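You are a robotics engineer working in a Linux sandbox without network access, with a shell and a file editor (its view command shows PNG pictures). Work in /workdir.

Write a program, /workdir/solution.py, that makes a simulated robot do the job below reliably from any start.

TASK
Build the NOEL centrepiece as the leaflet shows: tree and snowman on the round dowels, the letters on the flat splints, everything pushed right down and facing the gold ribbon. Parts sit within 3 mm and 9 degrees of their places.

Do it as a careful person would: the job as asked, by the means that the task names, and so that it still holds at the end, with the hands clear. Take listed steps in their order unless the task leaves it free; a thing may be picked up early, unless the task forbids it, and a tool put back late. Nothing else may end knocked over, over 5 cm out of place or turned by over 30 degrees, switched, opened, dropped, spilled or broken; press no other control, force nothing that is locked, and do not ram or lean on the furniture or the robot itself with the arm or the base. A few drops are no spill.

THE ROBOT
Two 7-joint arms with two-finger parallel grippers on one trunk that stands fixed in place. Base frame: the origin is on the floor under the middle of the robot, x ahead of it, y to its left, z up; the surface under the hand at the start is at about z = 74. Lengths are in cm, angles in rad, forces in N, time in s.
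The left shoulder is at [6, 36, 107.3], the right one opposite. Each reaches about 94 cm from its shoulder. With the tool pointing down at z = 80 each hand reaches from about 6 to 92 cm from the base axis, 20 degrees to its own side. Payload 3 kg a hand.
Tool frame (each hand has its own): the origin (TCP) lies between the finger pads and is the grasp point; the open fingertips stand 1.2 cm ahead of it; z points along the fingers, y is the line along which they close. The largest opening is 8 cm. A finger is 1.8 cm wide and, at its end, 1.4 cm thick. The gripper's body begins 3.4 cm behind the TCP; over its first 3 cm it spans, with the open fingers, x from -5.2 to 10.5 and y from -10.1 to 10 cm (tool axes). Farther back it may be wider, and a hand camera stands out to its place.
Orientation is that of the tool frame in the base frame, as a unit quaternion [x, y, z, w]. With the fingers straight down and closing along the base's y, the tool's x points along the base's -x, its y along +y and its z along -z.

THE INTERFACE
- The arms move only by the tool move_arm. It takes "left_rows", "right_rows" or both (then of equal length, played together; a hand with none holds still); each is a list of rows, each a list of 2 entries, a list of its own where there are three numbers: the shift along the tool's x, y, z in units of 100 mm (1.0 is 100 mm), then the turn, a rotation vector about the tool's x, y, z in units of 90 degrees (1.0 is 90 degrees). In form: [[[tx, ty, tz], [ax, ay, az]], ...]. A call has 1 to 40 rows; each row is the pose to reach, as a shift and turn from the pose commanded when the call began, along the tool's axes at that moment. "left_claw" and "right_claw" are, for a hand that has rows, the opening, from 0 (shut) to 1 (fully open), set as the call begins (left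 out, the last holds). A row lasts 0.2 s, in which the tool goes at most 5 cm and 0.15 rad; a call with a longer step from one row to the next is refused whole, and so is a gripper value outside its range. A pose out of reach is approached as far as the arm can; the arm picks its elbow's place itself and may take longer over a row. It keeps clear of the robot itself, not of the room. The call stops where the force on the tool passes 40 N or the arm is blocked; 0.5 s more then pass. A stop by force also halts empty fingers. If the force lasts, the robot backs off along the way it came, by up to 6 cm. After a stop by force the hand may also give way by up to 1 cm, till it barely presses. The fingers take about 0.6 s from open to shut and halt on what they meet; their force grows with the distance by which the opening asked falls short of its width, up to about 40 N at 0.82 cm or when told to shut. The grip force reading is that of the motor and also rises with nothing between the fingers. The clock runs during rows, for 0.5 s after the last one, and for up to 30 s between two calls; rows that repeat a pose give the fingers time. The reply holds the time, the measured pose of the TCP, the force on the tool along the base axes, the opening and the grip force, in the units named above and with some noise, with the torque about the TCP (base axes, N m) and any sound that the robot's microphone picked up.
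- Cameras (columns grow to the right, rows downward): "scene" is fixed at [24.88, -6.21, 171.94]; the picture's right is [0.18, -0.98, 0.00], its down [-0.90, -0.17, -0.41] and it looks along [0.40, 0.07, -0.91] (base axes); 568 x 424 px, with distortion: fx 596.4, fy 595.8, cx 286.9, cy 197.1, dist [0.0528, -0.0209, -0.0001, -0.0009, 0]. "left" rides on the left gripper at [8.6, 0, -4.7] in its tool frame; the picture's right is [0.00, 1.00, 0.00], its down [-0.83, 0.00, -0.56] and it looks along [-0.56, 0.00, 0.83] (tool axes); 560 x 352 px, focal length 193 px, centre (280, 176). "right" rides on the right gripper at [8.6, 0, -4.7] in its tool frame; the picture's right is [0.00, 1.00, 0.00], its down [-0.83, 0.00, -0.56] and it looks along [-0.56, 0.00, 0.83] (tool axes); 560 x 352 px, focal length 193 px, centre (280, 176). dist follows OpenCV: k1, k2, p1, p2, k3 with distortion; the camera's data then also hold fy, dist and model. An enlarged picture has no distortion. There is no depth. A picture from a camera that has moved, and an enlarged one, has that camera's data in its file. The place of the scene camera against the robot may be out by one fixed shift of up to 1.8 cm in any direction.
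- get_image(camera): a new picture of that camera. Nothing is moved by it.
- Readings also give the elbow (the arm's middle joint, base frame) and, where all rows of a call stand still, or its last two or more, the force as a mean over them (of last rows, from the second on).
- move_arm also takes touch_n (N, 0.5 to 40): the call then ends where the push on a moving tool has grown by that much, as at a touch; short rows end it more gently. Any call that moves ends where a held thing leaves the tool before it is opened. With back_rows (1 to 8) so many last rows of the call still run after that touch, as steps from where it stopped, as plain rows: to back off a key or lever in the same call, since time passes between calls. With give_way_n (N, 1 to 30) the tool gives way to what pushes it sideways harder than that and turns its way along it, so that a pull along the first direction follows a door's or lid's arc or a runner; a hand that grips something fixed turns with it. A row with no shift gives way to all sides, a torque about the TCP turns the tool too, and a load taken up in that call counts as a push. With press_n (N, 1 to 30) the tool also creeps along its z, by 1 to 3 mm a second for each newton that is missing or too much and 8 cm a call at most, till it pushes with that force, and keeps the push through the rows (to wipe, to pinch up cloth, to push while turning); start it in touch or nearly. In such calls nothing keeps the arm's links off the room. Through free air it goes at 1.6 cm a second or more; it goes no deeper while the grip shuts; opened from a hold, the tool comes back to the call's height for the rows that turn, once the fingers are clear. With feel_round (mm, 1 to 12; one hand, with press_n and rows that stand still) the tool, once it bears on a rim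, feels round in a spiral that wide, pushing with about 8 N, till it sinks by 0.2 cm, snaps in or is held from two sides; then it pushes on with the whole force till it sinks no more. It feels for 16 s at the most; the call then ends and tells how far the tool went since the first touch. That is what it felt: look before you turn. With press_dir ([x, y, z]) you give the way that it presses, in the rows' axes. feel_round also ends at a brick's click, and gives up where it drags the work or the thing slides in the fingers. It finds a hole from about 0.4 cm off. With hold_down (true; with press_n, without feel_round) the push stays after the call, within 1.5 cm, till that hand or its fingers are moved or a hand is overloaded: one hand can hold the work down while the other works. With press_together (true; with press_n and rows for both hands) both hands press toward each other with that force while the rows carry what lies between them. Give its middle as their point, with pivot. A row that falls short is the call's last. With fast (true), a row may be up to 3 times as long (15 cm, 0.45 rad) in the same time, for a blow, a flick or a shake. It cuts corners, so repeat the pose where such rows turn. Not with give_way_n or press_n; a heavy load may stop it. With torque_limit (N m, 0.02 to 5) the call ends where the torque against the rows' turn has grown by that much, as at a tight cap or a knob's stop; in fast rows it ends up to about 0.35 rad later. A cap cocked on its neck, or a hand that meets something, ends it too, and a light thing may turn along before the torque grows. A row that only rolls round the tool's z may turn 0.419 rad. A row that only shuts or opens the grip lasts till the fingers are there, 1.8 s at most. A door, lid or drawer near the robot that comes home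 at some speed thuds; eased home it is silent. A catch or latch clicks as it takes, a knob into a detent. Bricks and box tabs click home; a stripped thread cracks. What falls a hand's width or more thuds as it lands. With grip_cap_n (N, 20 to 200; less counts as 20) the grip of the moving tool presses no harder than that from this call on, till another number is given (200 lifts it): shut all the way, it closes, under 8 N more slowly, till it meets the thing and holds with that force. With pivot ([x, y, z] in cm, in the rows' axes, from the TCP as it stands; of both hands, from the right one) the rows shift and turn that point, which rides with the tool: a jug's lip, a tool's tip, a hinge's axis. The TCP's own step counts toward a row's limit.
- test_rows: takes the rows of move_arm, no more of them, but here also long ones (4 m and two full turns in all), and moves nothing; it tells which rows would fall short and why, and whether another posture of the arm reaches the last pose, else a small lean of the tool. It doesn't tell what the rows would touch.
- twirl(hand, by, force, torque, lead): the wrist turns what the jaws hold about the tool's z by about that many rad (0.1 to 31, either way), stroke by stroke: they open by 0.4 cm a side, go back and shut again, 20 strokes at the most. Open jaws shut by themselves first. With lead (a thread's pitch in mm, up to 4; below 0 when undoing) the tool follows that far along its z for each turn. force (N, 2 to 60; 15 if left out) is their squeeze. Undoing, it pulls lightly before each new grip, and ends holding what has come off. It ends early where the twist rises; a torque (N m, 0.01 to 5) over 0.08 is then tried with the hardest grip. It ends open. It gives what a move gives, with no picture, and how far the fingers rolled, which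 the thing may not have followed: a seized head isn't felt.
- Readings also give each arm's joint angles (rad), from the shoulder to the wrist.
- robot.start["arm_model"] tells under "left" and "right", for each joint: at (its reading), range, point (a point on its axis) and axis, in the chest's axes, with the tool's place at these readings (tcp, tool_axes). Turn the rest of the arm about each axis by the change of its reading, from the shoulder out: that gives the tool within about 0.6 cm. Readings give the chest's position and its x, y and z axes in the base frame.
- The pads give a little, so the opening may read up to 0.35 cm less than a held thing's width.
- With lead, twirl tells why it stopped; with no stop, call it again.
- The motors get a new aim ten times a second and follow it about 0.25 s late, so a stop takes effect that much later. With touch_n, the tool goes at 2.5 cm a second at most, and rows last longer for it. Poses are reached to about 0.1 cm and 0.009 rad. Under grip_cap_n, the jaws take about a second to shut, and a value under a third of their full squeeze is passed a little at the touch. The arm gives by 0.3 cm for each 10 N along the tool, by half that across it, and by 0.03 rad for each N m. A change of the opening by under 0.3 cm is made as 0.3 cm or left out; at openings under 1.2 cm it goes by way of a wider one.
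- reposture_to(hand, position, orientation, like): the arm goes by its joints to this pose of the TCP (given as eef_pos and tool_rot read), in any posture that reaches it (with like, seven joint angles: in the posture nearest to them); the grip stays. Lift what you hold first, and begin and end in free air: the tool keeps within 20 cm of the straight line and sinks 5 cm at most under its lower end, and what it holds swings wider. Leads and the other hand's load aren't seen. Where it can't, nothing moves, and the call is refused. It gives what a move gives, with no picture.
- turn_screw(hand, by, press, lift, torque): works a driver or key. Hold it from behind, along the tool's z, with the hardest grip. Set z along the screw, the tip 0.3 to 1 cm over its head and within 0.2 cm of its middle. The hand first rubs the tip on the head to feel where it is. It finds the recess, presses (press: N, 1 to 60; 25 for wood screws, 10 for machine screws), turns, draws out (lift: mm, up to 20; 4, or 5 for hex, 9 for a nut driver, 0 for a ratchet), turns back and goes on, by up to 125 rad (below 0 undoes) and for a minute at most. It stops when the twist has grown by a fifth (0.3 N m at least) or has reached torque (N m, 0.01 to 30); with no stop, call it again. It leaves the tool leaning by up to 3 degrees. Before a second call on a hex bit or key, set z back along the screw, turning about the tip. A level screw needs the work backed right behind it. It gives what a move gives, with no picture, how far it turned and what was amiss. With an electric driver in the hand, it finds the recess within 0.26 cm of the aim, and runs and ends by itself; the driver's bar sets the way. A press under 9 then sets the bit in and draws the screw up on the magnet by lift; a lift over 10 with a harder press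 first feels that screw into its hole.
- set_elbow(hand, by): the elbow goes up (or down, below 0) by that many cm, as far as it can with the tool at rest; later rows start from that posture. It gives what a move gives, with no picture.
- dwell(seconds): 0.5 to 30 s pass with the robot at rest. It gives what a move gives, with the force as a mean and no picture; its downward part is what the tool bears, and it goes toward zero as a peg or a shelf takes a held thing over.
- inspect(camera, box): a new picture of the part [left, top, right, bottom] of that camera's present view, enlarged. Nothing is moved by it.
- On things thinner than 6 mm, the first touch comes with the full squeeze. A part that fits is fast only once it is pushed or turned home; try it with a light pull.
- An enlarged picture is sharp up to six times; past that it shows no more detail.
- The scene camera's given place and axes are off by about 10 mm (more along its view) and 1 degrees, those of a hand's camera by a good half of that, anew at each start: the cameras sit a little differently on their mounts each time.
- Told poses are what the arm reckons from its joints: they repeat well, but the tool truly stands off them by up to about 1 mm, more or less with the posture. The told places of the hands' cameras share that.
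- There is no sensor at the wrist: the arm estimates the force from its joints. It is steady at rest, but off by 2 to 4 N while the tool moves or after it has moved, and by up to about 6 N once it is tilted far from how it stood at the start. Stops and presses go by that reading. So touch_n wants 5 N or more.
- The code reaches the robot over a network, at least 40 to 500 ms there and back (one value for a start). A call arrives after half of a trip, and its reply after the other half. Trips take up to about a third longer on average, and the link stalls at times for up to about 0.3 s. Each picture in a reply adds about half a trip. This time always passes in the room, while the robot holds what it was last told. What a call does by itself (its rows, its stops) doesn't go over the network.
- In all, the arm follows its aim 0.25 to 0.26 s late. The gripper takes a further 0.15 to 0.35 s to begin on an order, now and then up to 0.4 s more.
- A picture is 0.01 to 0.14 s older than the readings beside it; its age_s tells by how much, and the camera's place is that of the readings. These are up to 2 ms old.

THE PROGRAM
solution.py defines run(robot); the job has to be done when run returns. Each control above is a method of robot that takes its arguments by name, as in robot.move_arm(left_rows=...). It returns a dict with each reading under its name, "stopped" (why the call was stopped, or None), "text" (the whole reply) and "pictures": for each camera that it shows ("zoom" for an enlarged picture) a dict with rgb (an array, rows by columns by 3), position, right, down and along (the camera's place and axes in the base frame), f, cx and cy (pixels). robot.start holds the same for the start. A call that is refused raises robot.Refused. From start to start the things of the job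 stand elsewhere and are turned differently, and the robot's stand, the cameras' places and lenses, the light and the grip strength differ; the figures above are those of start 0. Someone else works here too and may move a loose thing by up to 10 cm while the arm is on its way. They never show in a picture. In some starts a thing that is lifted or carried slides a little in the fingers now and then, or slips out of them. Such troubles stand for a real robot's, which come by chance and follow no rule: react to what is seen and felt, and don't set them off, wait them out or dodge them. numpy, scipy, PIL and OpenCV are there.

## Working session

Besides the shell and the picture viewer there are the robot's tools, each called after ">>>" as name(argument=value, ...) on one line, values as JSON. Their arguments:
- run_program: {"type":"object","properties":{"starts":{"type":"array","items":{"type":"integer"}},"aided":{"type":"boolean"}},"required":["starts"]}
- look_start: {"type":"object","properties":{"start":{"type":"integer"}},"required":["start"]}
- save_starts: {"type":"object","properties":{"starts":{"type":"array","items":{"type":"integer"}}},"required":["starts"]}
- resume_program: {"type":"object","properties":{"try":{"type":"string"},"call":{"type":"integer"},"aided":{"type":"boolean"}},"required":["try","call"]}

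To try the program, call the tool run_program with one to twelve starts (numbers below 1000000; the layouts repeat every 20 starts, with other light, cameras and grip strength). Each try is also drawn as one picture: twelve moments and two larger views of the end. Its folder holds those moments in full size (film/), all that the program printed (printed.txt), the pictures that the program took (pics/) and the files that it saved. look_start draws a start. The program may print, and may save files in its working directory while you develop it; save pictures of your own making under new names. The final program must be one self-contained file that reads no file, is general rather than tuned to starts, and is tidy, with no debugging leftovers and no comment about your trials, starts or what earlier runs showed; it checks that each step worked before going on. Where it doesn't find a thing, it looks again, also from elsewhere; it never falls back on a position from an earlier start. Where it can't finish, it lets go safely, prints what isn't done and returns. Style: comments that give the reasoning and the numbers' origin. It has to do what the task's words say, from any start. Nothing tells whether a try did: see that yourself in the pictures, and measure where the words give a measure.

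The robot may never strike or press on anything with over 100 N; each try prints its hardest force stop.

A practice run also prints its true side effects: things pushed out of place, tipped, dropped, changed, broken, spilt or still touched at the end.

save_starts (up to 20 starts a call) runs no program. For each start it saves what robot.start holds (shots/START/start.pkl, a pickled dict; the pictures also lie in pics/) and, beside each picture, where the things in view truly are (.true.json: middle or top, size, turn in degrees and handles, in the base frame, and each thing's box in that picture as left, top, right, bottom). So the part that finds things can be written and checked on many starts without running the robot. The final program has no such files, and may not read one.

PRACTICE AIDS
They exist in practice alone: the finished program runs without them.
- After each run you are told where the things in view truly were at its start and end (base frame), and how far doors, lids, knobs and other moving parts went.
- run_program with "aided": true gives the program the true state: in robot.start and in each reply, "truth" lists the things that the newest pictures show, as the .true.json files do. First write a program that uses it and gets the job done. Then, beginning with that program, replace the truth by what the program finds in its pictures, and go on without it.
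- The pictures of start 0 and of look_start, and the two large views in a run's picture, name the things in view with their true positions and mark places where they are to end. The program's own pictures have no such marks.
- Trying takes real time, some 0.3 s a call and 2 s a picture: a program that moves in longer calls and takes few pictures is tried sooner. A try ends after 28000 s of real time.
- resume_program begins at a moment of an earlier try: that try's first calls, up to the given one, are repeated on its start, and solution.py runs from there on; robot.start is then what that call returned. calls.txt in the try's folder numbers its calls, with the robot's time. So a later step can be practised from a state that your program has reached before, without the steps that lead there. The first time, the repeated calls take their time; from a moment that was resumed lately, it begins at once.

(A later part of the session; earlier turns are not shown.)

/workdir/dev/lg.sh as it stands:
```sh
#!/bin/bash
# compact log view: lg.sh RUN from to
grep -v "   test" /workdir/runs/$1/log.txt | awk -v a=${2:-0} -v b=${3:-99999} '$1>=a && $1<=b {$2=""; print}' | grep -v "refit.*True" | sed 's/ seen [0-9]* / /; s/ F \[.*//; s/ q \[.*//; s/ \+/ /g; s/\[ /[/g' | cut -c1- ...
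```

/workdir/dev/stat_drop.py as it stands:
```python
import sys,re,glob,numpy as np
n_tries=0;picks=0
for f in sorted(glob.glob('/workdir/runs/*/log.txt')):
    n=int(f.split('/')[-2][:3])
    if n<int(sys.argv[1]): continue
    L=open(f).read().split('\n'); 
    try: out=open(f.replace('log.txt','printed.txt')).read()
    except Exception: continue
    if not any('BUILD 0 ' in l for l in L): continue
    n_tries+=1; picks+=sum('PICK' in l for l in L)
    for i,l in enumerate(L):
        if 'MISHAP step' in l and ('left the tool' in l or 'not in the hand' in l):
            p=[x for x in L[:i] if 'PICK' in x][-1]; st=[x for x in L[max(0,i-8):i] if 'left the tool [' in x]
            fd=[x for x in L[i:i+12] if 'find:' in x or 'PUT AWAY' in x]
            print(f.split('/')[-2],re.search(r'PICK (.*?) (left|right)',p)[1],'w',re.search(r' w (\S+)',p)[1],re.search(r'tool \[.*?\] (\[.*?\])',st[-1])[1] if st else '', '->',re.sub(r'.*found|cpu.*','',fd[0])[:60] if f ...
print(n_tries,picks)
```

```bash
cd /workdir/dev; cat src/d_arm.py; cat src/b_yparts.py
```

```text
# ---------------------------------------------------------------- the arms

DOWN = np.diag([-1.0, 1.0, -1.0])  # fingers straight down, closing along the base's y
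# A hand camera in its tool frame, from the robot's data. Columns: right, down, along.
MOUNT = pose((8.58, 0, -4.63), np.array([[0, 1, 0], [-0.8268, 0, -0.5625], [-0.5625, 0, 0.8268]]).T)
CAMERA_F, CAMERA_SIZE = 193.4, (560, 352)
FULL_OPENING, MOST_ROWS = 8.0, 40
STEEPEST = 1.1  # leaning further at the table, the hand would bring the forearm down among the things
UNTWISTED = [0, -0.8, 0, 2.65, 0, 1.3, 0]  # joint angles with the hand pointing down near the shoulder

Load = namedtuple("Load", "part grip pose")  # what a hand holds, how, and its pose in the tool frame


class Mishap(Exception):
    """A step did not go as planned."""


def tool_pose(place, yaw=0.0, lean=(0, 0, 0)):
    """The tool pointing down, turned by yaw about the vertical, then leaned by a rotation vector."""
    return pose(place, turn(lean) @ turn(EZ * yaw) @ DOWN)


def yaw_and_lean(tool):
    lean = swing(-EZ, tool[:3, 2])
    flat = turn(-lean) @ tool[:3, :3] @ DOWN
    return np.arctan2(flat[1, 0], flat[0, 0]), lean


class Arm:
    """One arm with its camera. Rows are relative to the commanded pose, which no reading
    gives, so that pose is tracked here as the aim."""

    def __init__(self, robot, name, both):
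        self.robot, self.name, self.both = robot, name, both
        self.side = 1 if name == "left" else -1
        self.shoulder = np.array([6.0, 36.0 * self.side, 107.3])
        self.mount, self.gains = MOUNT, np.ones(3)  # the camera's true mount and white, once calibrated
        self.trim = np.eye(4)  # from the TCP's reading to the TCP that goes with the camera's told place
        self.load = None
        self.read(robot.start)
        self.aim = self.measured

    def read(self, reply):
        axes = Rotation.from_quat(reply[self.name + "_tool_rot"]).as_matrix()
        self.measured = pose(reply[self.name + "_eef_pos"], axes) @ self.trim
        self.joints = np.array(reply[self.name + "_joint angles"])
        self.force = np.array(reply[self.name + "_contact_force"])
        self.width, self.squeeze = reply[self.name + "_gripper_width"], reply[self.name + "_grasp_force"]

    def wrist_yaw(self, tool):
        """The tool's yaw, unwrapped to what the last joint can reach, and the margin to that
        joint's stops. The joint reads about the yaw less the bearing from the shoulder, and
        runs from -3.65 to 2.08 rad (mirrored in the two arms)."""
        away = tool[:3, 3] - self.shoulder
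        middle = np.arctan2(away[1], away[0]) - self.side * 0.785
        off = wrap(yaw_and_lean(tool)[0] - middle)
        return middle + off, 2.86 - abs(off)

    def stretch(self, tool):
        """How far the wrist is from the shoulder. By the arm's model it lies 21 cm behind the TCP
        and 8.8 cm off the tool's axis, on the arm's side."""
        away = apply(tool, EZ * -21) - self.shoulder
        return np.hypot(away @ tool[:3, 2], np.linalg.norm(np.cross(away, tool[:3, 2])) - 8.8)

    def strain(self, tool, steepest=STEEPEST, leeway=0.5):
        """A cost for leaning the tool and for nearing a joint's stop. The elbow is straight at a stretch
        of 72 cm and shut at 21; there the arm swings into a posture that reaches less."""
        margin, lean, stretch = self.wrist_yaw(tool)[1], np.arccos(np.clip(-tool[2, 2], -1, 1)), self.stretch(tool)
        if margin < 0.1 or lean > steepest or not 23 < stretch < 70:
            return np.inf
        return (2 * max(leeway - margin, 0) - 0.02 * margin + 0.1 * max(stretch - 60, 28 - stretch, 0) + 0.01 * stretch
                + 1.5 * lean ** 2)

    def between(self, start, goals, step=4.0, turn_step=0.13):
        """Poses on straight lines from start through the goals, turning the way round that the wrist allows."""
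        poses = []
        for a, b in zip([start, *goals], goals):
            ends = np.array([(*p[:3, 3], self.wrist_yaw(p)[0], *yaw_and_lean(p)[1]) for p in (a, b)])
            change = ends[1] - ends[0]
            angle = abs(change[3]) + np.linalg.norm(change[4:])
            count = int(np.ceil(max(np.linalg.norm(change[:3]) / step, angle / turn_step, 1e-6)))
            poses += [tool_pose(v[:3], v[3], v[4:]) for v in np.linspace(*ends, count + 1)[1:]]
        return poses

    def rows(self, poses):
        rows, turned = [], np.zeros(3)
        for step in (self.trim @ inverse(self.aim) @ p @ inverse(self.trim) for p in poses):
            # Past half a turn, the rotation vector has to run on rather than flip.
            short = rotvec_of(step)
            turned = min((short, short - 2 * np.pi * unit(short)), key=lambda v: np.linalg.norm(v - turned))
            rows.append([list(step[:3, 3] / 10), list(turned / (np.pi / 2))])
        return {self.name + "_rows": rows}

    def reaches(self, *goals, least_stretch=22.5):
        """Whether the arm can follow straight lines through the goals."""
        if min(map(self.stretch, self.between(self.aim, goals, 3, 0.3))) < min(least_stretch, self.stretch(self.aim)):
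            return False
        try:
            return "fall short" not in self.robot.test_rows(**self.rows(self.between(self.aim, goals, 20, 0.7)))["text"]
        except self.robot.Refused:
            return False

    def twist(self):
        """Where the upper arm passes the vertical, the joints at its two ends wind up against each other,
        by up to about 0.8 rad; a long lean does that to the forearm. Wound up, they meet their stops early."""
        return np.abs(self.joints[[2, 4]]).max()

    def untwist(self, goal):
        """Goes to a pose in free air by the joints, with the elbow up."""
        told = goal @ inverse(self.trim)
        try:
            reply = self.robot.reposture_to(hand=self.name, position=list(told[:3, 3]), like=UNTWISTED,
                                            orientation=list(Rotation.from_matrix(told[:3, :3]).as_quat()))
        except self.robot.Refused:
            return
        for arm in self.both:
            arm.read(reply)
            arm.aim = arm.measured

    def play(self, poses, **options):
        """One call through the poses. Returns why it stopped, or None."""
        try:
            reply = self.robot.move_arm(**self.rows(poses), **options)
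        except self.robot.Refused as refusal:
            raise Mishap(f"a move was refused ({refusal})")
        for arm in self.both:
            arm.read(reply)
            # After a stop, and at rest in free air, the commanded pose is the measured one.
            if reply["stopped"] or gap(poses[0], poses[-1])[0] > 2 and "touch_n" not in options:
                arm.aim = arm.measured
            elif arm is self:
                arm.aim = poses[-1]
        distance, angle = gap(poses[-1], self.measured)
        return reply["stopped"] or ("the arm fell short" if distance > 1 or angle > 0.05 else None)

    def attempt(self, *goals, step=4.0, opening=None, **options):
        """Moves along straight lines through the goals. Returns why it stopped, or None."""
        if opening is not None:
            options[self.name + "_claw"] = float(opening / FULL_OPENING)
        poses = [*self.between(self.aim, goals, step), goals[-1]]  # the repeat lets it settle
        alarms = 0
        while poses:
            why = self.play(poses[:MOST_ROWS], **options)
            if not why:
                poses = poses[MOST_ROWS:]
            elif "left the tool" in why and alarms < 3 and (not self.load or self.holds()):
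                # Foam that settles in the jaws is reported as lost, too: go on from here.
                nearest = np.argmin([np.dot(gap(self.aim, p), (1, 10)) for p in poses[:MOST_ROWS]])
                poses, alarms = self.between(self.aim, [*poses[nearest + 1:], poses[-1]], step), alarms + 1
            else:
                return why
        return None

    def move(self, *goals, **options):
        why = self.attempt(*goals, **options)
        if why:
            raise Mishap(why)

    def wait(self):
        self.read(self.robot.dwell(seconds=0.5))

    def claw(self, opening, cap=200, rest=2):
        """Sets the fingers, which start up to 0.75 s late and take up to 1 s. Returns whether they
        came to rest for that many half seconds: on foam they overshoot and may hunt."""
        self.play([self.aim] * 4, **{self.name + "_claw": float(opening / FULL_OPENING)}, grip_cap_n=cap)
        widths = [self.width]
        for _ in range(3 * rest):
            self.wait()
            widths.append(self.width)
            if len(widths) > rest and np.ptp(widths[-rest - 1:]) < 0.08:
                return True
        return False

    def close(self, opening, width):
        """Closes on a width to an opening, or shut. Returns whether the fingers came to rest."""
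        # Closing, they may stop 1.5 mm past their aim; opening, they don't. So a slight squash is reached from below.
        if 0 < width - opening < 0.2:
            self.claw(opening - 0.35)
        # Only the wooden sticks are under 1 cm. With the full squeeze, a jam is felt before they slip.
        return self.claw(opening, rest=5) if opening else self.claw(0, cap=200 if width < 1 else 20)

    def holds(self):
        """Whether the fingers press on something. Empty, they read under 0.3 N unless they are shut."""
        for _ in range(3):
            if self.squeeze > 0.6 and self.width > 0.08:
                return True
            self.wait()
        return False

    def view(self, reply, camera):
        """The view in a reply. Hand and eye have to agree, so the readings are trimmed to it."""
        view = View(reply["pictures"][camera], self)
        change = inverse(self.measured) @ view.tool
        self.trim, self.aim, self.measured = squared(self.trim @ change), squared(self.aim @ change), view.tool
        return view

    def picture(self, points=None):
        """A picture, enlarged to the given points if there are any."""
        if points is None:
            return self.view(self.robot.get_image(camera=self.name), self.name)
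        seen = apply(inverse(self.measured @ self.mount), points)
        size = np.array(CAMERA_SIZE, float)
        pixels = np.clip(CAMERA_F * seen[:, :2] / np.maximum(seen[:, 2:], 1) + size / 2, 0, size)
        low, high = pixels.min(0), pixels.max(0)
        half = size / 2 * np.clip(((high - low) / size).max(), 1 / 6, 1)  # sharp up to six times
        middle = np.clip((low + high) / 2, half, size - half)
        window = [int(round(v)) for v in (*(middle - half), *(middle + half))]
        return self.view(self.robot.inspect(camera=self.name, box=window), "zoom")

    def panorama(self):
        """The camera's whole view at twice the size, from its four quarters."""
        width, height = CAMERA_SIZE[0] // 2, CAMERA_SIZE[1] // 2
        quarters = [self.robot.inspect(camera=self.name, box=[x, y, x + width, y + height])["pictures"]["zoom"]
                    for y in (0, height) for x in (0, width)]
        return View({**quarters[0], "rgb": stitch([quarter["rgb"] for quarter in quarters])}, self)
# ---------------------------------------------------------------- the kit
# Sizes are as measured in close pictures of the kit. A part's frame lies in the middle of its foot, on
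# its hole or slot, z up; in its place its axes are the plinth's, so its front faces -x.


def bar(left, right, low, high):
    return [(left, low), (right, low), (right, high), (left, high)]


def letter_shape(outlines):
    return Shape([("red", prism(outline, 2.0)) for outline in outlines], [("dark", EZ * 0.05, -EZ, 0.18)])


def letter_o():
    corner = [(1.15 + 1.4 * np.cos(a), 1.7 + 1.4 * np.sin(a)) for a in np.radians((0, 30, 60, 90))]
    quarters = list(itertools.product((-1, 1), repeat=2))
    sides = [[(s * u, 3.1 + t * v) for u, v in [*corner, (1.05, 3.1)] for t in (-1, 1)] for s in (-1, 1)]
    ends = [bar(-1.15, 1.15, 0, 1.5), bar(-1.15, 1.15, 4.7, 6.2)]
    fillets = [[(s * u, 3.1 + t * v) for u, v in ((1.05, 1.6), (0.6, 1.6), (1.05, 1.15))] for s, t in quarters]
    return letter_shape(sides + ends + fillets)


def tier_shape(radius, top):
    return Shape([("green", lathe([(radius, 0), (radius, 0.72), (top, 1.93)]))],
                 [("dark", EZ * 1.83, EZ, 0.32), ("dark", EZ * 0.1, -EZ, 0.32)])


def star_shape():
    tips = [((1.9, 0.85)[k % 2] * np.sin(k * np.pi / 5), 2.6 + (1.9, 0.85)[k % 2] * np.cos(k * np.pi / 5))
            for k in range(10)]
    points = [prism([(0, 2.6), tips[k - 1], tips[k], tips[k + 1]], 1.0) for k in range(0, 10, 2)]
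    foot = [lathe([(1.0, 0), (1.0, 0.18), (0.7, 0.35)], 24), lathe([(0.55, 0.2), (0.55, 1.5), (0.3, 2.0)], 24)]
    return Shape([("gold", piece) for piece in points + foot])


def ball_shape(radius, height, beads, extras=()):
    """A ball with its middle at a height, cut flat at both ends and bored through; beads are
    (paint, bearing, elevation, radius)."""
    angles = np.linspace(-1, 1, 11) * np.arcsin(height / radius)
    marks = [("dark", EZ * (height + s * (height - 0.04)), s * EZ, 0.38) for s in (1, -1)]
    for paint, bearing, elevation, size in beads:
        out = turn(EZ * bearing) @ (-np.cos(elevation), 0, np.sin(elevation))
        marks.append((paint, EZ * height + out * (radius + 0.03), out, size))
    return Shape([("white", lathe([(radius * np.cos(a), height + radius * np.sin(a)) for a in angles], 24)), *extras],
                 marks)


DOWEL = Shape([("wood", lathe([(0.135, 0), (0.3, 0.35), (0.3, 10.55), (0.135, 10.9)], 16))])
SPLINT = Shape([("wood", np.vstack([box((-0.15, -0.4, 0.25), (0.15, 0.4, 2.95)),
                                    box((-0.063, -0.24, 0), (0.063, 0.24, 3.2))]))], spacing=0.1)
TIERS = [tier_shape(*radii) for radii in ((2.8, 1.7), (2.3, 1.2), (1.8, 0.7), (1.3, 0.6))]
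STAR = star_shape()
BODY = ball_shape(2.5, 2.25, [("red", 0, elevation, 0.2) for elevation in (0.45, 0.09, -0.25)])
HEAD = ball_shape(1.95, 1.75, [("black", bearing, 0.29, 0.17) for bearing in (-0.38, 0.38)],
                  [("orange", lathe([(0.27, 1.8), (0.05, 2.92)], 12) @ turn(EY * -np.pi / 2).T + EZ * 1.75)])
HAT = Shape([("black", lathe([(1.7, 0), (1.7, 0.24)])), ("red", lathe([(1.11, 0.24), (1.11, 0.73)])),
             ("black", lathe([(1.11, 0.73), (1.11, 2.1)]))], bands=[("red", 1.11, 0.25, 0.73)])
# The N's slot is under its left leg, the others' in their middles.
LETTER_N = letter_shape([bar(-0.75, 0.75, 0, 6.2), bar(2.85, 4.35, 0, 6.2),
                         [(-0.75, 6.2), (0.75, 6.2), (4.35, 0), (2.85, 0)]])
LETTER_O = letter_o()
LETTER_E = letter_shape([bar(-2.25, -0.65, 0, 6.2), bar(-0.65, 2.25, 0, 1.5), bar(-0.65, 1.75, 2.4, 3.8),
                         bar(-0.65, 2.25, 4.7, 6.2)])
LETTER_L = letter_shape([bar(-2.2, -0.6, 0, 6.2), bar(-0.6, 2.2, 0, 1.5)])

DOWEL_RACK = Shape([("wood", box((-1.3, -3.3, 0), (1.3, 3.3, 2.4)))])
SPLINT_RACK = Shape([("wood", box((-1.3, -5.2, 0), (1.3, 5.2, 1.4)))])
# The leaflet leans back on its props; its frame lies under the middle of its lower edge.
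LEAFLET = Shape([("cream", np.array([(x, y, z) for x, z in ((0, 0.4), (15.3, 26.9), (19.3, 0), (0.7, 0))
                                     for y in (-21, 21)]))], spacing=0.8)
```

```bash
cd /workdir/dev; cat stat_ball2.py; ls; ls ../runs | cut -d_ -f1 | uniq -c | tail -22
```

```text
import sys,re,glob,numpy as np,collections
R=collections.defaultdict(list)
for f in sorted(glob.glob('/workdir/runs/*/log.txt')):
    n=int(f.split('/')[-2][:3])
    if n<int(sys.argv[1]): continue
    L=open(f).read().split('\n')
    for i,l in enumerate(L):
        if re.search('PICK the (head|body)',l):
            j=i+1
            while j<len(L) and not re.search('PICK|BUILD|sight|MISHAP step|PRESENT|let go',L[j]): j+=1
            B=L[i:j+1]; m=re.search(r'PICK the (\S+) .*open (\S+) .* to \[.*?\] yaw (\S+) lean \[(.*?)\]',l)
            if not re.search(r'to \[\s*\S+\s+\S+\s+(77\.[5-8]|82\.[0-3])\]',l): continue
            lean=np.hypot(*map(float,m[4].split()))
            cl=[re.search(r'close \S+ (\S+) (\S+) (\S+)',x) for x in B if ' close ' in x]
            rel=[re.search(r'rel \[(.*?)\]',x)[1].split() for x in B if 'rel [' in x]
            R[(m[1],abs(round(float(m[3])/15)*15))].append('%s:%d,o%s,%s%s%s'%(f.split('/')[-2][9:],round(lean),m[2],'|'.join(c[3] for c in cl),' x'+rel[0][0] if rel else '',' !!' if 'MISHAP' in B[-1] else ''))
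for k in sorted(R): print(k,len(R[k]),'  '.join(R[k]))
base0.py
base1.py
build.sh
cal0.py
check.py
drop.txt
e.py
evaldrag.py
evalfind.py
evalfit.py
evalfix.py
evalmem.py
evalplan.py
evalpush.py
evalrefit.py
evalrelay.py
evalsearch.py
evalsq.py
evalstep.py
evaltwin.py
exp1.py
exp2.py
exp3.py
exp4.py
exp5.py
exp_base.py
hook_ball.py
hook_drop.py
hook_exp.py
hook_exp2.py
hook_flip.py
hook_foam.py
hook_hatgrip.py
hook_let.py
hook_log.py
hook_meet.py
hook_snow.py
hook_survey.py
hook_t.py
hook_tip.py
lg.sh
lib.py
log.txt
mont.py
resume.txt
shapefit.py
src
src_ctx10a
src_ctx11a
src_ctx12a
src_ctx13a
src_ctx14a
src_ctx15a
src_ctx16a
src_ctx4
src_ctx5
src_ctx6
src_ctx7a
src_ctx8a
src_ctx9a
stat_ball.py
stat_ball2.py
stat_creep.py
stat_drop.py
stat_exam.py
stat_force.py
stat_grip.py
stat_hat.py
stat_ins.py
stat_jolt.py
stat_jump.py
stat_let.py
stat_seen.py
stat_sink.py
stat_sink1.py
stat_splint.py
stat_splint2.py
stat_stick.py
sub.py
t.py
t1.py
t2.py
t_strokes.py
      8 039
      2 040
      2 041
      2 042
      8 043
      8 044
      1 045
      8 046
      4 047
      8 048
      8 049
      8 050
      8 051
      8 052
      1 053
      8 054
      6 055
      3 056
      8 057
      8 058
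      1 059
      8 060
```

```bash
cd /workdir/dev; python3 stat_ball2.py 48; cat hook_ball.py; cat hook_snow.py; python3 stat_drop.py 52
```

```text
('body', 0) 32 56:0,o6.4,3.4 x0.11  62:12,o6.4, !!  64:0,o6.4,1.2 x0.03  66:0,o6.4,0.8 x0.03  67:0,o6.4,1.1 x-0.08  68:12,o6.4,1.3 x0.08  73:0,o6.4, !!  73:0,o6.4, !!  73:0,o6.4, !!  73:0,o6.4, !!  73:0,o6.4, !!  73:0,o6.4, !!  73:0,o6.4, !!  75:0,o6.4,3.5|4.0|3.1 x0.05 !!  76:0,o6.4,2.5 x-0.02  81:0,o6.4,3.2 x0.03  82:12,o6.4, !!  84:0,o6.4,0.6 x0.02  86:0,o6.4,1.2 x-0.  87:0,o6.4,1.4 x-0.07  88:12,o6.4,1.1 x0.04  96:0,o6.4,3.7|3.2 x-0.14  94:0,o6.4,1.2 x0.02  96:0,o6.4,1.6 x-0.18  101:12,o6.4,0.9 x-0.09  102:12,o6.4,1.2 x0.03  104:0,o6.4,0.7 x-0.  97:0,o6.4,1.5 x0.06  106:0,o6.4,1.5 x0.02  107:0,o6.4,1.5 x-0.41  108:12,o6.4,1.5 x-0.03  116:0,o6.4,1.3 x-0.
('body', 15) 5 53:0,o6.4,2.0 x0.02  58:12,o6.4,1.8 x0.02  59:0,o6.4,3.2 x-0.01  60:0,o6.4,1.8 x0.01  61:0,o6.4,2.2 x-0.04
('body', 30) 4 50:12,o6.4,1.8 x0.02 !!  51:12,o6.4,2.5 x-0.06  54:0,o6.4,1.5 x-0.06  57:0,o6.4,1.6 x0.04
('body', 45) 34 49:0,o6.4,2.0|2.7 x-0.68  50:11,o6.4,1.3 x0.  55:0,o6.4,1.2 x0.08  63:24,o6.4,1.4 x0.12  65:11,o6.4,0.5 x-0.09  70:11,o6.4,1.5 x0.01 !!  71:11,o6.4,4.0 x0.02 !!  73:0,o6.4,1.8 x-0.01  74:0,o6.4,1.2 x0.01  75:58,o6.4,1.8 x-0.09  75:48,o6.4,1.5 x0.14 !!  79:0,o6.4,2.2 x0.  83:24,o6.4,1.5 x0.02 !!  83:24,o6.4,1.4 x0.01  85:11,o6.4,1.0 x-0.06  89:0,o6.4,1.9 x-0.01  90:11,o6.4,1.6 x0.1  91:12,o6.4,1.0 x-0.05  94:0,o6.4,1.7 x0.02  95:0,o6.4, !!  95:11,o6.4,2.3 x0.02  91:11,o6.4,1.7 x0.  94:0,o6.4, !!  95:0,o6.4,1.1 x-0.03  103:24,o6.4,1.7 x-0.04  99:0,o6.4,1.7 x-0.03  105:11,o6.4,1.3 x0.01  109:0,o6.4,1.9 x-0.11  109:11,o6.4,1.6 x-0.02  110:12,o6.4,1.0 x0.01  111:11,o6.4,1.8 x-0.01  114:0,o6.4,2.0 x0.01  115:0,o6.4,1.6 x0.04  119:0,o6.4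,1.6 x0.07
('body', 75) 1 52:0,o6.4,1.7 x-0.06
('body', 90) 20 62:0,o6.4,1.7 x-0.03  70:24,o6.4,4.3|2.0 x0.03  71:36,o6.4,0.9 x0.  71:36,o6.4,1.8 x0.09  72:0,o6.4,1.9 x-0.08  77:0,o6.4,1.9 x0.04  78:0,o6.4,1.0 x0.03  80:0,o6.4,1.5 x-0.01  82:0,o6.4,1.1 x-0.02  92:0,o6.4,1.4 x-0.01  93:0,o6.4,1.4 x0.06  92:0,o6.4,2.3 x-0.  93:12,o6.4,1.0 x0.01  100:0,o6.4,1.2 x0.01  98:0,o6.4,1.7 x0.15  112:0,o6.4,1.1 x0.  113:0,o6.4,1.6 x0.01  117:0,o6.4,0.9 x0.33  118:0,o6.4,3.4 x0.02  120:0,o6.4,3.8|3.4 x-0.44
('body', 120) 2 73:44,o6.4,6.5|4.1|3.8|2.4 x0.04 !!  75:43,o5.8,6.1|4.9|2.6|2.4|3.2 x-0.33
('head', 0) 31 49:0,o5.3,1.5 x-0.43  55:12,o5.3,2.5 x0.03  60:12,o5.3,2.1 x-0.01  62:12,o5.3,2.4 x-0.  65:0,o5.3,1.8 x-0.13  67:12,o5.3,2.5 x-0.  68:0,o5.3,1.9|2.7 x-0.8  70:12,o5.3,2.8 x-0.02 !!  74:0,o5.3,1.2 x-0.05  80:12,o5.3,1.7 x-0.1  81:36,o5.3,2.2 x0.22  82:12,o5.3,2.1 x-0.02  83:12,o5.3,1.5 x0.3  85:0,o5.3,5.2|4.9|6.2|5.3|4.6 x-0.04  87:12,o5.3,1.8 x-0.04  88:0,o5.3,5.4|4.9|2.8 x0.01  89:0,o5.3,2.3 x-0.05  95:12,o5.3,2.5 x0.03  95:12,o5.3,2.0 x0.04  100:12,o5.3,3.1 x-0.01  101:36,o5.3,2.2 x0.04  102:12,o5.3,1.9 x-0.19  103:12,o5.3,2.2|3.1 x0.75  105:0,o5.3,4.8|5.9|5.6|5.5|5.0 x0.03  108:0,o5.3,3.7|4.4|3.1 x0.05  109:0,o5.3,3.3 x-0.06  110:12,o5.3,3.2 x-0.04  111:0,o5.3,3.8|2.7 x0.03  113:12,o5.3,2.0 x-0.04  115:12,o5.3,4.4|3.6|4.4|3.6|4.2 x0.11  120:12,o5.3,1.9 x0.04
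('head', 15) 3 50:0,o5.3,2.6 x-0.08  53:0,o5.3,2.7 x-0.01  61:24,o5.3,3.0 x-0.01
('head', 30) 5 51:12,o5.3,2.8 x-0.  56:0,o5.3,3.0 x-0.04  57:0,o5.3,2.5 x-0.01  59:0,o5.3,2.6 x-0.09  113:10,o5.3,2.5 x-0.06
('head', 45) 33 52:0,o5.3,1.9 x-0.  54:24,o5.3,2.0 x0.17  64:11,o5.3,2.1 x0.04  70:24,o5.3,2.4 x-0.05  71:11,o4.7,1.7 x0.02 !!  71:0,o5.3,1.8 x0.03  72:0,o5.3,2.3 x0.3 !!  72:24,o5.3,2.4|2.0 x-0.77  76:0,o5.3,5.1|5.0|4.1 x0.03  77:0,o5.3,2.4 x-0.01  79:0,o5.3,2.4 x-0.09  84:11,o5.3,2.3 x0.02  90:11,o5.3,1.9 x0.08  91:12,o5.3,2.3 x-0.  92:0,o5.3,4.4|5.1|3.5|5.4|4.6 x0.16  93:12,o5.3,3.0 x0.08  94:24,o5.3,1.9 x-0.23  96:0,o5.3,2.4 x-0.1  91:11,o4.7,2.0 x-0.09  92:0,o5.3,2.8 x-0.05  93:12,o5.3,2.9 x0.05  94:24,o5.3,2.5 x-0.18  96:0,o5.3,2.1 x0.04  104:11,o5.3,2.4 x0.01  97:0,o5.3,5.2|5.8|4.9|5.0|5.5 x0.06  99:0,o5.3,2.9 x-0.09  111:11,o4.7,0.0 !!  112:0,o5.3,1.5 x-0.24  114:24,o5.3,2.3 x-0.08  116:0,o5.3,3.2 x-0.02  117:0,o5.3,2.4|2.7 x0.5  119:0,o5.3,1.9 x0.63 !!  119:33,o5.3,3.0 x-0.02
('head', 60) 1 117:8,o5.3,3.1|2.9 x-0.71
('head', 135) 4 78:0,o5.3,2.3 x-0.  98:0,o5.3,3.4 x0.02  113:13,o5.3,2.1 x-0.02 !!  118:0,o5.3,2.2 x0.13
('head', 150) 1 58:12,o5.3,3.1 x-0.05
('head', 165) 1 63:0,o5.3,2.3 x-0.05
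('head', 180) 5 66:0,o5.3,2.4 x-0.01  74:35,o5.3,7.0|3.7|5.2 x0.01 !!  86:0,o5.3,3.4 x0.01  106:0,o5.3,5.3|5.4|4.3|3.7|4.0 x0.03  119:13,o5.3,2.0 x0.28
def series(arm,cmd,cap,n=9):
    arm.attempt(*[arm.aim]*2,opening=cmd,grip_cap_n=cap); out=[(arm.width,arm.squeeze)]
    for _ in range(n): arm.read(arm.robot.dwell(seconds=0.5)); out.append((arm.width,arm.squeeze))
    log('   series',round(cmd,2),cap,' '.join('%.2f/%.1f'%o for o in out))
def trial(job,part,cmd,cap):
    try:
        job.find_missing(); P=Planner(job.bench,job.arms,part)
        home=at_height(Bench.settled(part,part.pose),part.pose[2,3])
        plan=job.feasible(P.plans(part.pose,[home],0.3)); arm=plan.arm
        oc=arm.claw; arm.claw=lambda o,**k: series(arm,cmd,cap)
        try: job.pick(plan)
        finally: arm.claw=oc
        top=shifted(arm.aim,EZ*1)
        for k in range(2):
            arm.attempt(shifted(top,(0,0,8)),top,shifted(top,(0,0,8)),top); job.in_hand(arm)
        job.set_down(plan)
    except Mishap as e: log('fail',e); job.recover()
def work(job):
    job.prepare(); b=job.bench
    for idx,w,sq in ((7,5.0,(1.0,1.4,1.8,1.0,1.4,1.8)),(8,3.9,(1.0,1.35,1.0,1.35)),(16,2.0,(0.55,0.7,0.55,0.7)),(15,2.0,(0.55,0.7))):
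        part=b.parts[idx]; part.grips=[g for g in part.grips if g.width==w and g.tool[2,2]<-0.99]
        for s in sq: trial(job,part,w-s,200)
Job.work=work
# ---- dev hook: snowman only; hat off and on, balls turned on purpose
START=int(os.getcwd().split('start')[-1]); RNG=np.random.default_rng(START); OFF={}
Bench.seat=lambda s,p: s.frame@pose(p.seat,turn(EZ*OFF.get(p.name,0)))
Bench.turned=lambda s,part: min(abs(wrap(yaw_of(p)-yaw_of(s.seat(part)))) for p in part.turns(part.pose)) if part.symmetry<3 else 0
def work(self):
    self.prepare()
    P=self.bench.parts; S=[P[1],P[7],P[8],P[9]]; hat=P[9]
    if not self.build(S): return print('NOT BUILT')
    for k in range(3):
        hat.done=False; hat.steps=0
        with self.working_on(hat):
            pl=Planner(self.bench,self.arms,hat)
            g=[g for g in hat.grips if abs(np.arccos(-g.tool[2,2])-np.radians(12*k))<.01]
            plan=self.feasible(pl.plans(pl.grasps(hat.pose,g),[goal for spot in pl.free_spots() for goal in pl.stood_on(spot)]))
            self.pick(plan); self.set_down(plan)
        keep=hat.grips; hat.grips=[g for g in keep if abs(np.arccos(-g.tool[2,2])-np.radians(12*k))<.01]
        ok=self.build(S); hat.grips=keep
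        if not ok: return print('HAT FAILED')
    for part,a in ((P[7],RNG.choice([-1,1])*RNG.uniform(.3,1.6)),(P[8],RNG.choice([-1,1])*RNG.uniform(.2,1.2))):
        OFF[part.name]=a; part.done=False; part.steps=0; part.most_turn=.2
        log('DISTURB',part.name,np.degrees(a)); ok=self.build(S); OFF.clear(); part.done=True
        t0=ST['t']; log('RESTORE'); print('>>',part.name,round(np.degrees(a)),ok,self.finish(S),'%.0f s'%(ST['t']-t0))
    for arm in self.arms: self.park(arm)
Job.work=work
052_start83 the body w 5.0 [75.39, -7.51, 80.5] ->  [('the body', [75.6, -7.5, 77.2], 0)]  BUILT
052_start84 the L w 1.6  ->  [('the L', [51.1, -27.7, 77.9], 0)]  FAIL
052_start86 the E w 2.0  ->  [('the E', [35.7, -38.7, 77.9], 0)]  BUILT
054_start90 the L w 1.6  ->  [('the L', [54.7, -17.2, 77.9], 0)]  BUILT
054_start94 the N w 2.0  ->  [('the N', [56.5, -35.5, 77.9], 0)]  FAIL
054_start94 the E w 2.0 [41.4, -28.42, 91.43] ->  [('the E', [45.6, -31.5, 77.2], 90)]  FAIL
054_start95 the small tier w 3.6 [55.65, 18.76, 90.41] ->  [('the small tier', [55.5, 19.3, 75.7], 0)]  BUILT
054_start95 the smallest tier w 2.6 [48.6, 8.58, 90.8] ->  [('the smallest tier', [47.1, 11.2, 75.7], 0)]  BUILT
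054_start95 the hat w 3.4 [49.16, -16.91, 94.7] ->  []  BUILT
054_start95 the hat w 3.4 [54.13, 0.02, 104.96] ->  [('the hat', [61.8, -7.0, 75.6], 180)]  BUILT
057_start102 the N w 2.0 [45.79, -16.37, 95.29] ->  []  FAIL
057_start103 the L w 1.6  ->  [('the L', [62.8, -18.7, 77.9], 0)]  BUILT
057_start97 the L w 1.6  -> 1219  1335 PUT AWAY BUILT
058_start105 the E w 2.0 [41.14, -2.18, 95.08] ->  [('the E', [39.1, -2.6, 80.9], 21)]  BUILT
058_start107 the O w 2.0 [53.75, -28.99, 88.31] ->  [('the O', [53.7, -28.9, 77.8], 0)]  BUILT
058_start109 the body w 5.0  ->  [('the body', [49.8, -21.0, 79.9], 0)]  BUILT
058_start112 the O w 2.0 [42.69, -8.34, 91.3] ->  [('the O', [42.7, -10.9, 77.9], 0)]  BUILT
060_start117 the head w 3.9  ->  [('the head', [60.0, -9.2, 76.5], 88)]  FAIL
060_start119 the snowman's dowel w 0.6 [48.53, -1.16, 90.36] ->  [("the snowman's dowel", [49.1, -0.6, 75.1], 90)]  FAIL
060_start119 the head w 3.9 [53.88, 0.01, 104.84] ->  [('the head', [54.2, 1.5, 76.9], 114)]  FAIL
060_start119 the head w 3.9 [54.97, 0.99, 80.38] ->  [('the head', [55.4, 1.0, 77.0], 65)]  FAIL
060_start119 the head w 3.9 [53.72, 1.68, 105.47] ->  [('the head', [53.0, 3.3, 76.5], 179)]  FAIL
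060_start119 the head w 3.9 [49.14, 29.03, 110.34] ->  []  FAIL
40 804
```

```bash
cd /workdir/dev; cat mont.py | head -30; R=../runs/060_start117/ov; ls $R | sed -n '170,275p' | grep jpg | tr '\n' ' '; python3 mont.py -c 3 -s 0.75 $R/091*.jpg $R/093*.jpg $R/094*.jpg $R/106*.jpg $R/109*.jpg $R/110*.jpg $R/117*.jpg $R/118*.jpg $R/119*.jpg $R/126*.jpg $R/127*.jpg $R/128*.jpg; ./lg.sh 060_start113 564 900 | head -60
```

```text
import sys
from PIL import Image, ImageDraw
def mont(files,out,cols=2,scale=1.0,rot=False,label=True):
    ims=[Image.open(f).convert('RGB') for f in files]
    W=max(i.width for i in ims); H=max(i.height for i in ims)
    W=int(W*scale);H=int(H*scale)
    rows=(len(ims)+cols-1)//cols
    m=Image.new('RGB',(W*cols,H*rows))
    for k,i in enumerate(ims):
        if rot: i=i.rotate(180)
        i=i.resize((int(i.width*scale),int(i.height*scale)),Image.LANCZOS)
        if label: ImageDraw.Draw(i).text((3,3),files[k].split('/')[-1][:-4],fill=(255,255,0))
        m.paste(i,((k%cols)*W,(k//cols)*H))
    m.save(out)
if __name__=='__main__':
    a=sys.argv[1:]; cols=2; scale=1.0; rot=False; out='/tmp/m.png'
    while a[0].startswith('-'):
        o=a.pop(0)
        if o=='-c': cols=int(a.pop(0))
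        if o=='-s': scale=float(a.pop(0))
        if o=='-r': rot=True
        if o=='-o': out=a.pop(0)
    mont(a,out,cols,scale,rot)
086_hand_body.jpg 087_exam_body.jpg 088_study_head.jpg 089_refit_head.jpg 090_refit_head.jpg 091_hand_head.jpg 092_refit_head.jpg 093_hand_head.jpg 094_hand_head.jpg 095_peg_snowman_dowel.jpg 097_study_head.jpg 098_refit_head.jpg 100_study_head.jpg 101_refit_head.jpg 102_refit_head.jpg 103_hand_head.jpg 104_refit_head.jpg 105_hand_head.jpg 106_hand_head.jpg 107_hand_head.jpg 108_hand_head.jpg 109_hand_head.jpg 110_hand_head.jpg 111_study_head.jpg 112_refit_head.jpg 113_refit_head.jpg 114_hand_head.jpg 115_hand_head.jpg 116_hand_head.jpg 117_hand_head.jpg 118_hand_head.jpg 119_hand_head.jpg 121_refit_head.jpg 122_refit_head.jpg 123_hand_head.jpg 124_hand_head.jpg 125_hand_head.jpg 126_hand_head.jpg 127_hand_head.jpg 128_hand_head.jpg 564 examine the body (array([0.09, 0.04, 0.02]), 'yaw -0.0 tilt 0.3') [73] sc 0.79 seen 69
564 == BUILD 8 the head
576 study the head (array([60.2, -37.6, 76.6]), 'up', array([0.01, 0. , -1. ]), 'yaw -153') [74] sc 0.88 d [0.01 -0.03 0.13] r [0.2 -0.8 0. ] n1
577 PICK the head right cost 0.46 w 3.9 open 5.3 at [-0. -0. 1.8] from [60.2 -37.6 76.6] yaw 135 to [60.6 -37.7 78.3] yaw 135 lean [7. -4.] rise 0.00
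591 close 2.90 True 2.94 1.9
592 hand w 2.94 N 1.9 rel [0.25 0.08 -0.33] [0.1 0.7 0.1] [77] sc 0.77 n 78 z 76.82
595 hand w 2.94 N 1.6 rel [0.27 0.08 -0.35] [0.1 1. 0.2] [78] sc 0.96 n 1 z 79.81
598 hand w 2.94 N 2.3 rel [0.26 0.07 -0.34] [0.2 0.7 0.1] [79] sc 0.81 n 1 z 106.09
602 hand w 2.94 N 1.7 rel [0.27 0.06 -0.34] [0.3 0.3 -0.1] [80] sc 0.93 n 1 z 104.80
603 PRESENT the head left cost 0.66 w 3.9 open 5.1 at [-0. -0. 1.8] from [59.9 -37.4 76.4] yaw -45 to [53.4 -12.2 82.1] yaw -45 lean [0. -0.] rise 0.00 giver z [0. 1. -0.01] taker 
611 close 2.90 True 3.04 7.5
612 STOP row 1 (left hand): the held thing left the tool [] [54.16, 0.14, 104.84] [-2.1, -0.8, 0.6]
614 withdraw right [(2.92, 5.0, array([2.6, -0.1, -0.2])), (4.46, 0.2, array([-2. , -0.9, 0.5]))]
621 hand w 2.9 N 3.7 rel [0.16 0. 0.15] [1.5 8.8 -10.7] [81] sc 0.70 n 78 z 106.09
621 PUT AWAY
627 hand w 2.9 N 2.9 rel [0.22 0. 0.14] [1.9 8.6 -12.6] [82] sc 0.81 n 1 z 81.00
629 let go w 2.9 3.2
649 study the head (array([65.1, -19. , 76.6]), 'up', array([-0.02, -0.01, -1. ]), 'yaw -132') [83] sc 0.85 d [0.22 0.12 0.02] r [2.9 -2.2 -0.2] n1
650 planned in 10
650 PICK the head right cost 2.92 w 3.9 open 5.3 at [-0. 0. 1.4] from [65.1 -19. 76.6] yaw 144 to [65.6 -18.9 78.3] yaw 144 lean [6. -1.] rise 0.00
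657 refit the head False [85] sc 0.13 d [0.04 -0.03 -0. ] r [-0.1 0. 0.5] n1
657 MISHAP pick it has moved
657 MISHAP pick it has moved
657 MISHAP step it has moved
687 find: missing [] found [('the head', [62.6, -13.0, 76.5], 0)] cpu 2
699 study the head (array([62.5, -13. , 76.6]), 'up', array([-0.02, -0. , -1. ]), 'yaw -177') [87] sc 0.86 d [-0.04 0.01 0.09] r [-0.1 1.3 -0.4] n1
700 PICK the head right cost 0.55 w 3.9 open 5.3 at [-0. -0. 1.8] from [62.5 -13. 76.6] yaw 139 to [63. -13. 78.3] yaw 139 lean [-3. -12.] rise 0.00
714 close 2.90 True 2.97 1.3
715 hand w 2.97 N 1.3 rel [0.03 0.07 -0.16] [-0. 10.5 0.1] [90] sc 0.76 n 78 z 76.78
718 hand w 2.97 N 1.5 rel [0.02 0.07 -0.15] [-0.1 9.7 0.2] [91] sc 0.95 n 1 z 79.80
721 hand w 2.97 N 2.0 rel [0.02 0.06 -0.15] [-0.1 9.3 -0. ] [92] sc 0.89 n 1 z 106.06
725 hand w 2.97 N 2.1 rel [0.01 0.06 -0.15] [-0.1 9.3 0.1] [93] sc 0.77 n 1 z 104.74
726 PRESENT the head left cost 0.85 w 3.9 open 5.1 at [-0. -0. 1.8] from [62.5 -13. 76.5] yaw -45 to [53.4 -12.2 82.1] yaw -45 lean [-17. -17.] rise 0.00 giver z [0.38 0.9 -0.22] t
736 close 2.90 True 3.06 7.6
737 STOP row 4 (left hand): the held thing left the tool [] [53.99, 0.04, 104.75] [-1.4, -1.2, 0.8]
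739 withdraw right [(2.9, 2.7, array([0.1, 1.1, 0.3])), (4.53, 0.1, array([-1.3, -1.2, 0.8]))]
746 hand w 2.9 N 2.7 rel [0.05 -0.04 -0.05] [2.6 6.5 15.7] [94] sc 0.67 n 78 z 106.01
746 PUT AWAY
752 hand w 2.9 N 3.1 rel [0.07 -0.04 -0.06] [4. 6. 15.8] [95] sc 0.76 n 1 z 87.05
754 let go w 2.9 2.8
761 untwist left [-0.12 -0.63 -0.29 2.26 -0.17 1.49 -0.34]
799 find: missing [] found [('the head', [67.2, -3.7, 77.0], 89)] cpu 2
799 study the head (array([67.2, -3.7, 77. ]), 'up', array([0.97, -0.25, 0.01]), 'yaw 30')
799 planned in 17
799 DRAG the head [67.23 -3.67 77.01]
806 dragged to [66.45 -1.52 81.63]
832 find: missing [] found [('the head', [67.2, -3.7, 76.9], 91)] cpu 3
844 study the head (array([67.2, -3.7, 77. ]), 'up', array([0.97, -0.25, 0.01]), 'yaw 30') [99] sc 0.90 d [-0.01 0. 0.11] r [0.7 -0.7 0.2] n1
845 planned in 17
845 PICK the head right cost 1.69 w 3.9 open 5.3 at [-0. -0. 1.8] from [67.2 -3.7 77. ] yaw -166 to [66.5 0.5 77.7] yaw 27 lean [7. -7.] rise 0.00
854 STOP row 4 (right hand): the held thing left the tool [] [67.15, -3.42, 76.84] [-0.8, -0.3, 0.6]
859 close 2.90 True 2.94 2.5
860 hand w 2.94 N 2.5 rel [-0.06 0.23 0.02] [0.7 -1.2 -0.6] [102] sc 0.77 n 1 z 76.87
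863 hand w 2.92 N 2.2 rel [-0.1 0.25 0.05] [0.8 -0.7 -0.7] [103] sc 0.73 n 1 z 79.86
868 hand w 2.92 N 2.6 rel [-0.09 0.21 0.03] [1. -1.3 0.1] [104] sc 0.71 n 78 z 78.53
870 let go w 2.92 2.8
```

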